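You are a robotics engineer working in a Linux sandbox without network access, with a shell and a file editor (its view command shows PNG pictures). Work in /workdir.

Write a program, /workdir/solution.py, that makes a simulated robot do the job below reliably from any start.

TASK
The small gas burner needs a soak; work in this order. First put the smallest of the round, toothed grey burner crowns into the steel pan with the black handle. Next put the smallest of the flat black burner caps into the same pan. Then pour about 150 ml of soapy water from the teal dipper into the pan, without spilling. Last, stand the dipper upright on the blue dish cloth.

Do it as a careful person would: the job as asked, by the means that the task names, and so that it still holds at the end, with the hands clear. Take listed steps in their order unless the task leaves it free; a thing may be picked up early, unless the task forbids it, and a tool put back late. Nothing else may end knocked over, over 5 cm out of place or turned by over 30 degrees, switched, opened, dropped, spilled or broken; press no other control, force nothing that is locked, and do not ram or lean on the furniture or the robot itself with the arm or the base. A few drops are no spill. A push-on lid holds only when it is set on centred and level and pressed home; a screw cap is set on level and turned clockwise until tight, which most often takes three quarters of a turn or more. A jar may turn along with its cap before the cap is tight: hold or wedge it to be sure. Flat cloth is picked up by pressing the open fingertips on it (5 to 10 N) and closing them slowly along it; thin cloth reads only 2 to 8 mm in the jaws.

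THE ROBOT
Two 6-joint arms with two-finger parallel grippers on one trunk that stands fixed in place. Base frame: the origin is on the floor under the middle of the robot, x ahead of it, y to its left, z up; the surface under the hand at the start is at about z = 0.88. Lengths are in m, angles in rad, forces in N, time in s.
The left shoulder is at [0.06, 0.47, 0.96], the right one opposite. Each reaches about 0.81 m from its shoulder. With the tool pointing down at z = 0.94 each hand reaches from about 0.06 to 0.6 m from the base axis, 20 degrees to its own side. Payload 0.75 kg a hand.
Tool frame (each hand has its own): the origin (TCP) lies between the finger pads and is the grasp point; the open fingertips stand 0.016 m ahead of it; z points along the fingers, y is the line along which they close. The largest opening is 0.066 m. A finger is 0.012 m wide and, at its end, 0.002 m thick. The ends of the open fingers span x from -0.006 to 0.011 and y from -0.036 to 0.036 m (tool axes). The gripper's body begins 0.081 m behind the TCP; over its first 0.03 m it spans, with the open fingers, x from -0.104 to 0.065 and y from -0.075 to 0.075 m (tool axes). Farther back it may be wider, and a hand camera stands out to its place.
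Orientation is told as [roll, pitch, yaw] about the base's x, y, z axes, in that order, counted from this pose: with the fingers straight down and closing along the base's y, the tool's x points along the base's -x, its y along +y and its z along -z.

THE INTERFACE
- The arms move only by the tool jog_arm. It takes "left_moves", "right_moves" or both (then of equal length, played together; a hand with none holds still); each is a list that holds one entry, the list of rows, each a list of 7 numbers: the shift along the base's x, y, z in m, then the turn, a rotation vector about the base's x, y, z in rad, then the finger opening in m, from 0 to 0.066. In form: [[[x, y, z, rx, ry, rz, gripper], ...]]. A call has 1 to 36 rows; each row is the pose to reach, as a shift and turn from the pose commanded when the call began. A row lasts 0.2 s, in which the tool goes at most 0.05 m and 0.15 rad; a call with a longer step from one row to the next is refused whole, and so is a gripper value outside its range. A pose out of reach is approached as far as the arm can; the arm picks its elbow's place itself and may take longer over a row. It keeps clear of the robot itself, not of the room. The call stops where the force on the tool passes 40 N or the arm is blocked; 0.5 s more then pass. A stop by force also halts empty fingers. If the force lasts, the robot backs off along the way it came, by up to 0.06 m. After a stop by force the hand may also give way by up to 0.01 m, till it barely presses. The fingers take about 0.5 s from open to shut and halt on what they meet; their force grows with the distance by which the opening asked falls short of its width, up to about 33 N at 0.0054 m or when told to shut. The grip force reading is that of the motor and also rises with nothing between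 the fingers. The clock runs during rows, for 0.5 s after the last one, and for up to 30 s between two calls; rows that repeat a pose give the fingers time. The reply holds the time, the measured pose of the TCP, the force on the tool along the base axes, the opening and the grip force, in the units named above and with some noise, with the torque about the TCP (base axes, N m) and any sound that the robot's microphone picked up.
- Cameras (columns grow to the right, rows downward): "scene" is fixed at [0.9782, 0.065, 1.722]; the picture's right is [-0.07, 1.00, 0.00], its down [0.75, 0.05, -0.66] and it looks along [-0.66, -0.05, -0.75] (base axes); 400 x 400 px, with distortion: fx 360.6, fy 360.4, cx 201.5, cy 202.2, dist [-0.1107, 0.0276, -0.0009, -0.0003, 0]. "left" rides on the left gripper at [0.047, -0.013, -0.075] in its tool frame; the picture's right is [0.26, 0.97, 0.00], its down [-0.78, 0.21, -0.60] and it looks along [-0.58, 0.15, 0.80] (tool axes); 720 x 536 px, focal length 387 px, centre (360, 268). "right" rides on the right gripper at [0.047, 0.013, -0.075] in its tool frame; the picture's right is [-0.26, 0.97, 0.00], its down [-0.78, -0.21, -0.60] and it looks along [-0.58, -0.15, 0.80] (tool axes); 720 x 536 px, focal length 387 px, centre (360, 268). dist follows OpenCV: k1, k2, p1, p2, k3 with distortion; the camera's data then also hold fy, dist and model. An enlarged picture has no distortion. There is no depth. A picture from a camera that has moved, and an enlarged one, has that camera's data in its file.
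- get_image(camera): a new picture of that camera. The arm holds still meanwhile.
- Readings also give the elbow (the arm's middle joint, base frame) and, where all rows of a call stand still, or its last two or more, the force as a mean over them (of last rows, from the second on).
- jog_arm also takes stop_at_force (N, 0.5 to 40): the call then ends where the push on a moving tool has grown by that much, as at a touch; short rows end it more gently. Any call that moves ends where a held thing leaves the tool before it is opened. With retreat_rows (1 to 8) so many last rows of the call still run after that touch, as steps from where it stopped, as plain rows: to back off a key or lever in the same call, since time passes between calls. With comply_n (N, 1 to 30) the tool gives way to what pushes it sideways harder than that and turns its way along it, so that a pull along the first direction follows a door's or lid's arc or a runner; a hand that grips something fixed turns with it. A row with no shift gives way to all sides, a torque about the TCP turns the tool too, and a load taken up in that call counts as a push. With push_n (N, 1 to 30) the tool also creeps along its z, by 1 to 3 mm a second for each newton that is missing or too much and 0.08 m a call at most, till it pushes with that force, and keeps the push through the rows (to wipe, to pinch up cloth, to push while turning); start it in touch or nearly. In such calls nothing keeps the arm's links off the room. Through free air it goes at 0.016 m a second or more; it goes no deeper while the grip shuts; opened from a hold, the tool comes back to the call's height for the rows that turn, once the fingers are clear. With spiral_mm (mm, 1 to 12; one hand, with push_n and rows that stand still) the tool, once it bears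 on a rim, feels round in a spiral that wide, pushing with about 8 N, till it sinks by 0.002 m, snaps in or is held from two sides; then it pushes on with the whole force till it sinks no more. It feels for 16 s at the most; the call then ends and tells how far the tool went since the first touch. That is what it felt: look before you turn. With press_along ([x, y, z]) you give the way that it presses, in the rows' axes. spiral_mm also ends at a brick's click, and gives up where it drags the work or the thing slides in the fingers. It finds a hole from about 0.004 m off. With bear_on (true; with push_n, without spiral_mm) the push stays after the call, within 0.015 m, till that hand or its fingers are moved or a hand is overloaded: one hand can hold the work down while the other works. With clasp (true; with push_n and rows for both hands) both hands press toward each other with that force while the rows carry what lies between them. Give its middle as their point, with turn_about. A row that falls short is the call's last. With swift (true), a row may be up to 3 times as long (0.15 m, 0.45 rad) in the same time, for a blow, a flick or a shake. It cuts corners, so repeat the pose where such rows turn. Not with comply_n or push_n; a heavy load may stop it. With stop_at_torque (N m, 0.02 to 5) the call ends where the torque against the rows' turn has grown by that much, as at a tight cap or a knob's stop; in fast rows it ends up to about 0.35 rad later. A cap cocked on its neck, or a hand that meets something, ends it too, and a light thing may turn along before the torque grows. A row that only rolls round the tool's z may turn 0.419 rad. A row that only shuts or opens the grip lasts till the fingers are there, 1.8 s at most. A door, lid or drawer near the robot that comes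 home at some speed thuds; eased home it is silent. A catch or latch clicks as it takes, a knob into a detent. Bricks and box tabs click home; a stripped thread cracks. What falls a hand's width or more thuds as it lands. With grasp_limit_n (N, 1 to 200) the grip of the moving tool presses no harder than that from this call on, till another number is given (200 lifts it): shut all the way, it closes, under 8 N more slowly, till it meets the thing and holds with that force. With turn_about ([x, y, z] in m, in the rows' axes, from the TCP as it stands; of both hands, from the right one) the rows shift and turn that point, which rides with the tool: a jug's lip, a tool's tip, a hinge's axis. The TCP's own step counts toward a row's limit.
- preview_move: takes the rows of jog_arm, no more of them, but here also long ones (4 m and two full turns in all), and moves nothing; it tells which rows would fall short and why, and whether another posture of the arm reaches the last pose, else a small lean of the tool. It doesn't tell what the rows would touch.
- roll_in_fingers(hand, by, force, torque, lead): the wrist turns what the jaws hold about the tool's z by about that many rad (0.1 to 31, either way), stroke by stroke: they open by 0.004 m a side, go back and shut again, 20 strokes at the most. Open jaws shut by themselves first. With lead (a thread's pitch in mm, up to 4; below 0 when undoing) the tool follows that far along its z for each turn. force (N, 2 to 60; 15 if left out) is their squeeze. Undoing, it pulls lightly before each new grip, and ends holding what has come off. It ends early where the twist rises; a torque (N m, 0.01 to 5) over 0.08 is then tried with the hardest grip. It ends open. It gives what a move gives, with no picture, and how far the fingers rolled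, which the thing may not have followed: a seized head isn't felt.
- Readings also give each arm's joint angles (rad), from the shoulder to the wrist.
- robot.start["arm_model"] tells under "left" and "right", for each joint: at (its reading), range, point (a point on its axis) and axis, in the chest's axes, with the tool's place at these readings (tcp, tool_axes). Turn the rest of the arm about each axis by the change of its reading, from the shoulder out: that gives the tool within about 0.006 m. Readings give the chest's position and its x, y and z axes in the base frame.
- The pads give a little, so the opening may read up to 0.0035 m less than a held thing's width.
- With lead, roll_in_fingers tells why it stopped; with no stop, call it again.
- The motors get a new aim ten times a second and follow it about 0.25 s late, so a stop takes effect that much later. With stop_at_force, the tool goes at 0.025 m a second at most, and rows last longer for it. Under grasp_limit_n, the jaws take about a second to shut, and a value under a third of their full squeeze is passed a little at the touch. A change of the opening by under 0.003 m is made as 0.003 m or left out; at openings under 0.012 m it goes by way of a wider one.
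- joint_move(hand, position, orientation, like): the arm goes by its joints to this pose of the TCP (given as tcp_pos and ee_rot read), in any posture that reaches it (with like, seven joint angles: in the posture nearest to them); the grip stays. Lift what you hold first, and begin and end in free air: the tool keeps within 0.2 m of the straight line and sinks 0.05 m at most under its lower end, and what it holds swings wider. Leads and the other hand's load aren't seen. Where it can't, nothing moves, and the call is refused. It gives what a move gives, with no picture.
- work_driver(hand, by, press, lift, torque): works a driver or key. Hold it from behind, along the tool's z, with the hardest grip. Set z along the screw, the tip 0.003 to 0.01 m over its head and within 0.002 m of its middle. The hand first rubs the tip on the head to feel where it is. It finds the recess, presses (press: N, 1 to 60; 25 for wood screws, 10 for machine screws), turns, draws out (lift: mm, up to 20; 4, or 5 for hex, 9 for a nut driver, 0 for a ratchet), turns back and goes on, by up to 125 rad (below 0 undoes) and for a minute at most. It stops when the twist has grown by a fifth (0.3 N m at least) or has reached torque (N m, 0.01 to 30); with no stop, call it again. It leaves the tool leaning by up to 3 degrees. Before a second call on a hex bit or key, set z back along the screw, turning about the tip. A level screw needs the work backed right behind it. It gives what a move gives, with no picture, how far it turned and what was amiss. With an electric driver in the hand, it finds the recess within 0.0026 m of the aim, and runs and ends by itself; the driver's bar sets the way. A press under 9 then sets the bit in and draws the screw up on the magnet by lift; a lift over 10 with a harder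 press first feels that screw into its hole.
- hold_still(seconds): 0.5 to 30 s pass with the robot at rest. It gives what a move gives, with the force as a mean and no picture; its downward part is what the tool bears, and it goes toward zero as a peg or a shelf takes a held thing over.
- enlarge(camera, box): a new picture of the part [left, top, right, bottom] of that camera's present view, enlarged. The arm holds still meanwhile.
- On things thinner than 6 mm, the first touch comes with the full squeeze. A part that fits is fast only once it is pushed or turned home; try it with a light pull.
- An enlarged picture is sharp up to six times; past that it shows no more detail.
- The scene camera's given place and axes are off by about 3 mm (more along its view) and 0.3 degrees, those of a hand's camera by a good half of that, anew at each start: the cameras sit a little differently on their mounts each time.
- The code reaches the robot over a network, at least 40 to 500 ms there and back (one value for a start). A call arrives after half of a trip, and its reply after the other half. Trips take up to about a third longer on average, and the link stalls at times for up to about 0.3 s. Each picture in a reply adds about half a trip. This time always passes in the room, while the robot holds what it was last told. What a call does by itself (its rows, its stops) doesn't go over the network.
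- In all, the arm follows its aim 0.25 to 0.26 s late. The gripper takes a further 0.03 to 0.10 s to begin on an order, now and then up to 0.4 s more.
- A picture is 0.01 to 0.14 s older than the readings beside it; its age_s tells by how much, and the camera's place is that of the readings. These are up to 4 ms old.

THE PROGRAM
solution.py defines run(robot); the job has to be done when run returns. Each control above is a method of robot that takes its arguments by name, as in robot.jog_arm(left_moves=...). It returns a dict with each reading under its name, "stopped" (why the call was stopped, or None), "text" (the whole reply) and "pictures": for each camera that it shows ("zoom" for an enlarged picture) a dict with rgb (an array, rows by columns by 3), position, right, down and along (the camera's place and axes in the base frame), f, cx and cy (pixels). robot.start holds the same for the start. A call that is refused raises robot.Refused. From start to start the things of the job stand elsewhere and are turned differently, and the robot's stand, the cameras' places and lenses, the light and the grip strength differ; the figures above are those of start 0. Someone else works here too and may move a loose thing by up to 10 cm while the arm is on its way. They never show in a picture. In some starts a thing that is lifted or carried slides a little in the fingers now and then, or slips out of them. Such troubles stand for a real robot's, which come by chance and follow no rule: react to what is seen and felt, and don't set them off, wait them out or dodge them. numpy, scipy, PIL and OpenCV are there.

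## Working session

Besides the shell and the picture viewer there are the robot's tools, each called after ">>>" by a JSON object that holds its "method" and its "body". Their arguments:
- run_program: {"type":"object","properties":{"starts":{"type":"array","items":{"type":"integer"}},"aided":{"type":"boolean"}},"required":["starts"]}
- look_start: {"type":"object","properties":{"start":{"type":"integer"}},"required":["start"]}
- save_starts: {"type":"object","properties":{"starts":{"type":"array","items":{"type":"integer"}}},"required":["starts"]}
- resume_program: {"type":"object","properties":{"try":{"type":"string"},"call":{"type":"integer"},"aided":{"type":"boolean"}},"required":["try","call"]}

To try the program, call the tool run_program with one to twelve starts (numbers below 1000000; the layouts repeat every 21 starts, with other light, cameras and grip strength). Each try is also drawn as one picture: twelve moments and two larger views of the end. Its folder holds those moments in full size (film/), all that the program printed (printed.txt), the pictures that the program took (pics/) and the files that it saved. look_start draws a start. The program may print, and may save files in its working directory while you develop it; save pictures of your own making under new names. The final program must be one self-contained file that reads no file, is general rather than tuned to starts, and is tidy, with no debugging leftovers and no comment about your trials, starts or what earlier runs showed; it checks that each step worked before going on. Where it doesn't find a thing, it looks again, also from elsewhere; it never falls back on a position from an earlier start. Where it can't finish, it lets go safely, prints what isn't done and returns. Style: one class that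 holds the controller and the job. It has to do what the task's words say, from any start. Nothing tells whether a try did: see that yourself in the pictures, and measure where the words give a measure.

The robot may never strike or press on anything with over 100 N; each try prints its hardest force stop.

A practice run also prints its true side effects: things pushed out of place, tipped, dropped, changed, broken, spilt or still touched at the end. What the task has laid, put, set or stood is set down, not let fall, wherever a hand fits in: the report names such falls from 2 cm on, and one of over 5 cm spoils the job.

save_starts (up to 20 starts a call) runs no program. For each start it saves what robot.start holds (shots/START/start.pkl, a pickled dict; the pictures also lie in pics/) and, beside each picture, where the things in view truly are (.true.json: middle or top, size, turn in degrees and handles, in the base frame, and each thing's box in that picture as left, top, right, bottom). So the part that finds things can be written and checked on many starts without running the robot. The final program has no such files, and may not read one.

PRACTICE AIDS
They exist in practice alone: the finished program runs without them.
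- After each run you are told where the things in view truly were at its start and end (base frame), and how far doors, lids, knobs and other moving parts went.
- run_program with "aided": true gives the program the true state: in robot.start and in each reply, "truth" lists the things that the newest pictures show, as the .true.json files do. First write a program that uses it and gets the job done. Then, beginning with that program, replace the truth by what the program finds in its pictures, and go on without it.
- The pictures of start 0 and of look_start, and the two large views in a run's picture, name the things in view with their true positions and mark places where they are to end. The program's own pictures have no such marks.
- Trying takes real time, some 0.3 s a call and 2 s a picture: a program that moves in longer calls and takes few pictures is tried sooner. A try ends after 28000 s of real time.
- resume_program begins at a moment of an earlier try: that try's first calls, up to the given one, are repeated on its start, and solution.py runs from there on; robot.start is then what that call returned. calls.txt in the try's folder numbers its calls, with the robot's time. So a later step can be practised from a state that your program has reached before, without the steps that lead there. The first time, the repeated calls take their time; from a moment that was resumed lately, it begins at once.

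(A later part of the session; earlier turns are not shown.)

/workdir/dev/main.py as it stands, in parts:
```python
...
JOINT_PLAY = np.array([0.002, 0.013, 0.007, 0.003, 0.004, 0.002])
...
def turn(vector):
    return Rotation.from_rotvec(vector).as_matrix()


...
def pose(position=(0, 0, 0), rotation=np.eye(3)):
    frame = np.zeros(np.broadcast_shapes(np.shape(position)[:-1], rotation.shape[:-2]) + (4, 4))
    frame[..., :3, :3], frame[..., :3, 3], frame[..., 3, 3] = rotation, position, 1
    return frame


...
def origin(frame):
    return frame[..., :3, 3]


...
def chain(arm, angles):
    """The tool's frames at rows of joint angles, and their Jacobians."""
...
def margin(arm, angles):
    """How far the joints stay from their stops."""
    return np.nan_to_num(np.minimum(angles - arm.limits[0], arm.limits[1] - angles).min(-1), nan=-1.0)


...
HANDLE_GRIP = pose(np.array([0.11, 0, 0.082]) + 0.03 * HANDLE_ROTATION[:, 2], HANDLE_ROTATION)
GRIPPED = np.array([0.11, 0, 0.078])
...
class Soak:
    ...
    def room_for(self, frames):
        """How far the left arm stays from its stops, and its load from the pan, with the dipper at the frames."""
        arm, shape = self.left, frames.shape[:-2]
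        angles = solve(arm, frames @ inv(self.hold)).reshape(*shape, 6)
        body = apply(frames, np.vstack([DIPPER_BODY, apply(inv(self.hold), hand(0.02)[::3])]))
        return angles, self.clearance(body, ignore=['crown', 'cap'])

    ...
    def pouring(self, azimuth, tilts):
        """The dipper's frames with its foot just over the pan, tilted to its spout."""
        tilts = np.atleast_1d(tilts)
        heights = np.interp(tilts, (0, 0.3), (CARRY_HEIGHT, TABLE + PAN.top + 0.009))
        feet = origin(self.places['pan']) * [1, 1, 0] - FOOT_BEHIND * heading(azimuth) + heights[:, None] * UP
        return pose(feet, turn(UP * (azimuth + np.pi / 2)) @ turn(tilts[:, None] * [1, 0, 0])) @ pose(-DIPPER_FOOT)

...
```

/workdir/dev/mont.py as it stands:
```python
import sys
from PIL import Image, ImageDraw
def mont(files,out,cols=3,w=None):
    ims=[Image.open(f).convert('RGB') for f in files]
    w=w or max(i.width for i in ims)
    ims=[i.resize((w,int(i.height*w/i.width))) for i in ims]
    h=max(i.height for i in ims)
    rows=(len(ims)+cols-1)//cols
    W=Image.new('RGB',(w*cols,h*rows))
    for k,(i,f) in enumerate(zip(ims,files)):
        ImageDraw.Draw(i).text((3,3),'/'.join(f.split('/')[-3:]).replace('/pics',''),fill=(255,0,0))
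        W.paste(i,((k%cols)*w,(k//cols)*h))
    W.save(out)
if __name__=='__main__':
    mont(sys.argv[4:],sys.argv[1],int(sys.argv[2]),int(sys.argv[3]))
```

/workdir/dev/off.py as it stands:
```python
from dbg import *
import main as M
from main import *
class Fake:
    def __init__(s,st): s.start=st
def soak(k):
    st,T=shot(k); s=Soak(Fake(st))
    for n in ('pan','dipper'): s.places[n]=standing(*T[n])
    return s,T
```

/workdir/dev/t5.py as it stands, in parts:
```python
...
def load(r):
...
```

```bash
cd /workdir/dev && cat > t11.py <<'E'
from off import *
for k in range(21):
    s,T=soak(k); a=s.left; D=s.places.pop('dipper')
    s.hold=inv(HANDLE_GRIP)@pose(GRIPPED, turn([0, -0.1, 0])) @ pose(-GRIPPED)
    M.FOOT_BEHIND=0.023
    azs=np.arange(-20,61,10)
    fr=np.array([s.pouring(np.radians(z),np.arange(7)*.11) for z in azs])
    q,r=s.room_for(fr)
    print(k,T['pan'][0][:2].round(2),round(np.degrees(T['pan'][1])),'q3',np.nanmin(q[...,2],1).round(2),'m',margin(a,q).min(1).round(2),'r',(r.min(1)*1000).round(0))
E
python3 t11.py 2>&1 | cut -c1-250
```

```text
0 [0.42 0.  ] -171 q3 [0.57 0.8  1.11 1.33 1.5  1.62 1.54 1.42 1.25] m [-1.    0.22  0.45  0.65  0.85  0.94  1.    0.91  0.79] r [9. 9. 9. 9. 9. 9. 9. 9. 9.]
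1 [ 0.44 -0.06] 0 q3 [0.36 0.62 0.62 0.98 1.2  1.32 1.21 1.04 0.77] m [-1.   -1.    0.26  0.53  0.66  0.75  0.77  0.66  0.41] r [9. 9. 9. 9. 9. 9. 9. 9. 9.]
2 [ 0.44 -0.06] 0 q3 [0.37 0.62 0.62 0.98 1.2  1.32 1.21 1.04 0.77] m [-1.   -1.    0.26  0.53  0.66  0.75  0.77  0.66  0.41] r [9. 9. 9. 9. 9. 9. 9. 9. 9.]
3 [ 0.44 -0.06] 0 q3 [0.37 0.62 0.62 0.98 1.2  1.32 1.21 1.04 0.77] m [-1.   -1.    0.26  0.53  0.66  0.75  0.77  0.66  0.41] r [9. 9. 9. 9. 9. 9. 9. 9. 9.]
4 [ 0.43 -0.03] -170 q3 [0.46 0.38 0.9  1.17 1.35 1.47 1.37 1.23 1.02] m [-1.    0.02  0.42  0.64  0.76  0.85  0.88  0.78  0.64] r [9. 9. 9. 9. 9. 9. 9. 9. 9.]
5 [ 0.44 -0.06] 0 q3 [0.37 0.62 0.62 0.98 1.2  1.32 1.21 1.04 0.77] m [-1.   -1.    0.26  0.53  0.66  0.75  0.77  0.66  0.41] r [9. 9. 9. 9. 9. 9. 9. 9. 9.]
6 [0.44 0.04] 0 q3 [0.56 0.79 1.11 1.33 1.51 1.65 1.65 1.55 1.4 ] m [-1.    0.16  0.38  0.58  0.78  0.96  1.03  1.    0.9 ] r [9. 9. 9. 9. 9. 9. 9. 9. 9.]
7 [ 0.44 -0.01] 0 q3 [0.51 0.43 0.92 1.18 1.38 1.52 1.45 1.33 1.14] m [-1.    0.07  0.39  0.61  0.77  0.87  0.93  0.84  0.72] r [9. 9. 9. 9. 9. 9. 9. 9. 9.]
8 [ 0.44 -0.06] 0 q3 [0.37 0.62 0.62 0.98 1.2  1.32 1.21 1.04 0.77] m [-1.   -1.    0.26  0.53  0.66  0.75  0.77  0.66  0.41] r [9. 9. 9. 9. 9. 9. 9. 9. 9.]
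9 [ 0.44 -0.06] 0 q3 [0.37 0.62 0.62 0.98 1.2  1.32 1.21 1.04 0.77] m [-1.   -1.    0.26  0.53  0.66  0.75  0.77  0.66  0.41] r [9. 9. 9. 9. 9. 9. 9. 9. 9.]
10 [ 0.44 -0.06] 0 q3 [0.37 0.62 0.62 0.98 1.2  1.32 1.22 1.04 0.77] m [-1.   -1.    0.26  0.53  0.66  0.75  0.77  0.66  0.41] r [9. 9. 9. 9. 9. 9. 9. 9. 9.]
11 [ 0.44 -0.06] 0 q3 [0.37 0.62 0.62 0.98 1.2  1.32 1.21 1.04 0.77] m [-1.   -1.    0.26  0.53  0.66  0.75  0.77  0.66  0.41] r [9. 9. 9. 9. 9. 9. 9. 9. 9.]
12 [ 0.42 -0.09] -151 q3 [0.2  0.57 0.59 0.95 1.17 1.23 1.09 0.88 0.46] m [-1.   -1.    0.23  0.52  0.64  0.73  0.69  0.52  0.1 ] r [9. 9. 9. 9. 9. 9. 9. 9. 9.]
13 [ 0.44 -0.06] 0 q3 [0.38 0.62 0.62 0.98 1.2  1.32 1.22 1.04 0.77] m [-1.   -1.    0.26  0.53  0.66  0.75  0.77  0.66  0.41] r [9. 9. 9. 9. 9. 9. 9. 9. 9.]
14 [ 0.44 -0.06] 0 q3 [0.36 0.62 0.62 0.98 1.2  1.32 1.21 1.04 0.77] m [-1.   -1.    0.26  0.53  0.66  0.75  0.77  0.66  0.41] r [9. 9. 9. 9. 9. 9. 9. 9. 9.]
15 [0.44 0.04] 0 q3 [0.56 0.79 1.11 1.33 1.51 1.65 1.65 1.55 1.4 ] m [-1.    0.15  0.38  0.58  0.78  0.96  1.03  1.    0.9 ] r [9. 9. 9. 9. 9. 9. 9. 9. 9.]
16 [ 0.43 -0.  ] 170 q3 [0.65 0.6  0.99 1.24 1.42 1.56 1.5  1.38 1.2 ] m [-1.    0.15  0.4   0.62  0.8   0.9   0.96  0.88  0.76] r [9. 9. 9. 9. 9. 9. 9. 9. 9.]
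17 [ 0.44 -0.06] 0 q3 [0.37 0.62 0.62 0.98 1.2  1.32 1.21 1.04 0.77] m [-1.   -1.    0.26  0.53  0.66  0.75  0.77  0.66  0.41] r [9. 9. 9. 9. 9. 9. 9. 9. 9.]
18 [ 0.44 -0.01] 0 q3 [0.51 0.43 0.92 1.18 1.38 1.52 1.45 1.33 1.14] m [-1.    0.07  0.39  0.61  0.77  0.87  0.93  0.84  0.72] r [9. 9. 9. 9. 9. 9. 9. 9. 9.]
19 [ 0.44 -0.01] 0 q3 [0.51 0.44 0.92 1.18 1.38 1.52 1.45 1.33 1.14] m [-1.    0.08  0.39  0.61  0.77  0.87  0.93  0.84  0.72] r [9. 9. 9. 9. 9. 9. 9. 9. 9.]
20 [ 0.41 -0.08] 3 q3 [0.62 0.51 0.78 1.07 1.26 1.29 1.17 0.97 0.63] m [-1.   -1.    0.42  0.58  0.7   0.78  0.74  0.61  0.27] r [9. 9. 9. 9. 9. 9. 9. 9. 9.]
```

```bash
cd /workdir/dev && cat t8.py; cat > t12.py <<'E'
from off import *
s,T=soak(0)
R=[]
for f in sorted(glob.glob('/workdir/runs/01[0-3]_*/jogs.pkl')):
    for (n,name,hold,q0,a0,s0,path,q1,a1,s1) in pickle.load(open(f,'rb')):
        arm=getattr(s,name)
        if np.allclose(a1,q1): continue
        reach=norm((origin(chain(arm,q1[None])[0][0])-arm.points[1])[:2])
        R.append((hold=='dipper',reach,q0,q1,path[-1],s0,s1,name))
print(len(R))
for j in range(6):
  for ld in (0,1):
    X=[(r[1],np.sign(r[6][j]-r[5][j])*(r[4][j]-r[3][j]),abs(r[6][j]-r[5][j])/JOINT_PLAY[j],abs(r[4][j]-r[2][j])) for r in R if r[0]==ld]
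    X=np.array([x for x in X if x[2]>1.9 and x[3]>0.01 and x[3]<0.25])
    if len(X)<3: continue
    out=[]
    for lo,hi in((.1,.3),(.3,.4),(.4,.5),(.5,.7)):
        m=(X[:,0]>lo)&(X[:,0]<hi)
        if m.sum()>1: out.append(f'{lo}-{hi}: n{m.sum()} {JOINT_PLAY[j]+np.median(X[m,1])/2:.4f}±{X[m,1].std()/2:.4f}')
    print('joint',j+1,'loaded' if ld else 'free  ',out)
E
python3 t12.py
```

```text
from off import *
import sys
np.set_printoptions(precision=2,suppress=True,linewidth=220)
for r in sys.argv[1:]:
    L=pickle.load(open(f'/workdir/runs/{r}/log.pkl','rb')); J=pickle.load(open(f'/workdir/runs/{r}/jogs.pkl','rb'))
    st=L[0][2]; st=dict(st,pictures={k:unpack(p) for k,p in st['pictures'].items()}); s=Soak(Fake(st))
    print(r)
    for i,name,hold,q0,a0,s0,path,q1,a1,s1 in J:
        if hold!='dipper': continue
        o=L[i][2]; Jm=chain(s.left,q1[None])[1][0]*np.array([1,1,1,5,5,5])[:,None]
        tau=Jm.T@np.r_[o['left_force'],o['left_torque']]
        print(i,'S' if o['stopped'] else ' ','q',q1[[1,2,4]],'dq',((path[-1]-q0)*1000).round().astype(int),'miss',((q1-path[-1])*1000).round().astype(int),'lag',((a1-q1)*1000).round().astype(int),'F',np.round(o['left_force']).astype(int),'tau',tau[[0,1,2,4]].round(1))
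92
joint 1 free   ['0.3-0.4: n4 0.0026±0.0019', '0.4-0.5: n2 -0.0011±0.0013']
joint 1 loaded ['0.4-0.5: n7 0.0027±0.0014', '0.5-0.7: n3 0.0042±0.0004']
joint 2 free   ['0.3-0.4: n4 0.0155±0.0012', '0.4-0.5: n2 0.0162±0.0011', '0.5-0.7: n2 0.0224±0.0036']
joint 2 loaded ['0.4-0.5: n8 0.0191±0.0011', '0.5-0.7: n5 0.0225±0.0038']
joint 3 free   ['0.3-0.4: n4 0.0057±0.0027', '0.4-0.5: n4 -0.0010±0.0039']
joint 3 loaded ['0.3-0.4: n3 0.0103±0.0030', '0.4-0.5: n6 0.0093±0.0017', '0.5-0.7: n9 0.0025±0.0066']
joint 4 free   ['0.3-0.4: n3 0.0022±0.0042', '0.4-0.5: n2 -0.0065±0.0015']
joint 4 loaded ['0.3-0.4: n2 -0.0028±0.0031', '0.4-0.5: n10 0.0030±0.0028', '0.5-0.7: n4 0.0063±0.0031']
joint 5 free   ['0.3-0.4: n2 0.0012±0.0022', '0.4-0.5: n3 0.0003±0.0005']
joint 5 loaded ['0.3-0.4: n3 0.0057±0.0038', '0.4-0.5: n5 0.0088±0.0019', '0.5-0.7: n7 -0.0010±0.0034']
joint 6 free   ['0.3-0.4: n3 0.0017±0.0007']
joint 6 loaded ['0.3-0.4: n3 0.0008±0.0022', '0.4-0.5: n10 -0.0004±0.0029', '0.5-0.7: n4 0.0084±0.0056']
```

```bash
cd /workdir && for d in runs/010_* runs/011_*; do echo $d; grep -E 'lies_in_pan|plan_setting|plan_pinch' $d/trace.txt | sed 's/  */ /g; s/\[[0-9]*-[0-9]* t[0-9]* c[0-9.]*\]//' | cut -c1-170; done | head -120
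```

```text
runs/010_start21
runs/010_start22
runs/010_start23
runs/010_start24
runs/010_start25
runs/010_start26
runs/010_start27
runs/010_start28
runs/010_start29
runs/010_start30
runs/010_start31
runs/010_start32
runs/011_start42
  plan_pinch(crown) -> <[0.0017 0.001 0.019 ] y-150 l0.0> 
  plan_setting(crown) -> <[ 0.0201 -0.0174 0.031 ] y-80 l15.5> 
 lies_in_pan(crown) -> True err [-10.1 -5.2 16.6] yaw -0.8 true rel [ 25.2 -21.4 -5. ] tilt 29 pan [ 0.4198 -0.0086 0.88 ]
  plan_pinch(cap) -> <[0.002 0. 0.013] y180 l0.0> 
  plan_setting(cap) -> <[0.0017 0.0213 0.0345] y-19 l20.6> 
 lies_in_pan(cap) -> True err [-7. -7. -2.1] yaw 0.0 true rel [ 5.4 26.8 5. ] tilt 0 pan [ 0.4216 -0.0048 0.88 ]
runs/011_start43
  plan_pinch(crown) -> <[0.0017 0.001 0.019 ] y-150 l0.0> 
  plan_setting(crown) -> <[ 0.0193 -0.02 0.03 ] y119 l18.6> 
 lies_in_pan(crown) -> True err [-8.1 -2. 3. ] yaw -0.1 true rel [ 23. -21.2 5. ] tilt 0 pan [ 0.443 -0.0608 0.88 ]
  plan_pinch(cap) -> <[-0.0009 0.0034 0.0137] y-75 l8.6> 
  plan_setting(cap) -> <[-0.0065 0.0189 0.0321] y100 l16.3> 
 lies_in_pan(cap) -> True err [-6.2 -1.7 -2.6] yaw 0.0 true rel [-8. 31. 5.] tilt 0 pan [ 0.444 -0.059 0.88 ]grep: runs/010_start21/trace.txt: No such file or directory
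grep: runs/010_start22/trace.txt: No such file or directory
grep: runs/010_start23/trace.txt: No such file or directory
grep: runs/010_start24/trace.txt: No such file or directory
grep: runs/010_start25/trace.txt: No such file or directory
grep: runs/010_start26/trace.txt: No such file or directory
grep: runs/010_start27/trace.txt: No such file or directory
grep: runs/010_start28/trace.txt: No such file or directory
grep: runs/010_start29/trace.txt: No such file or directory
grep: runs/010_start30/trace.txt: No such file or directory
grep: runs/010_start31/trace.txt: No such file or directory
grep: runs/010_start32/trace.txt: No such file or directory
```

```bash
cd /workdir && python3 dev/mont.py /tmp/m.png 4 400 shots/{0,3,6,9,12,13,17,20}/pics/000_scene.png && python3 - <<'E'
import json
for k in (0,12):
  for t in json.load(open(f'/workdir/shots/{k}/pics/000_scene.true.json'))['things']: print(k,t['name'],t.get('centre') or t.get('top'),t.get('size'))
E
ls shots | wc -l
```

```text
0 small burner crown [0.314, -0.317, 0.89] [0.047, 0.047, 0.02]
0 milk pan [0.342, -0.009, 0.929] [0.288, 0.145, 0.098]
0 small burner cap [0.344, -0.175, 0.882] [0.054, 0.054, 0.005]
0 water dipper [0.38, 0.265, 0.925] [0.282, 0.162, 0.091]
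0 dish cloth [0.628, 0.113, 0.881] None
12 small burner crown [0.303, -0.32, 0.89] [0.047, 0.047, 0.02]
12 milk pan [0.354, -0.121, 0.929] [0.288, 0.145, 0.098]
12 small burner cap [0.492, -0.328, 0.882] [0.054, 0.054, 0.005]
12 water dipper [0.383, 0.194, 0.925] [0.282, 0.162, 0.091]
12 dish cloth [0.628, 0.063, 0.881] None
12 washing up bowl [0.685, 0.455, 0.955] [0.36, 0.32, 0.15]
21
```

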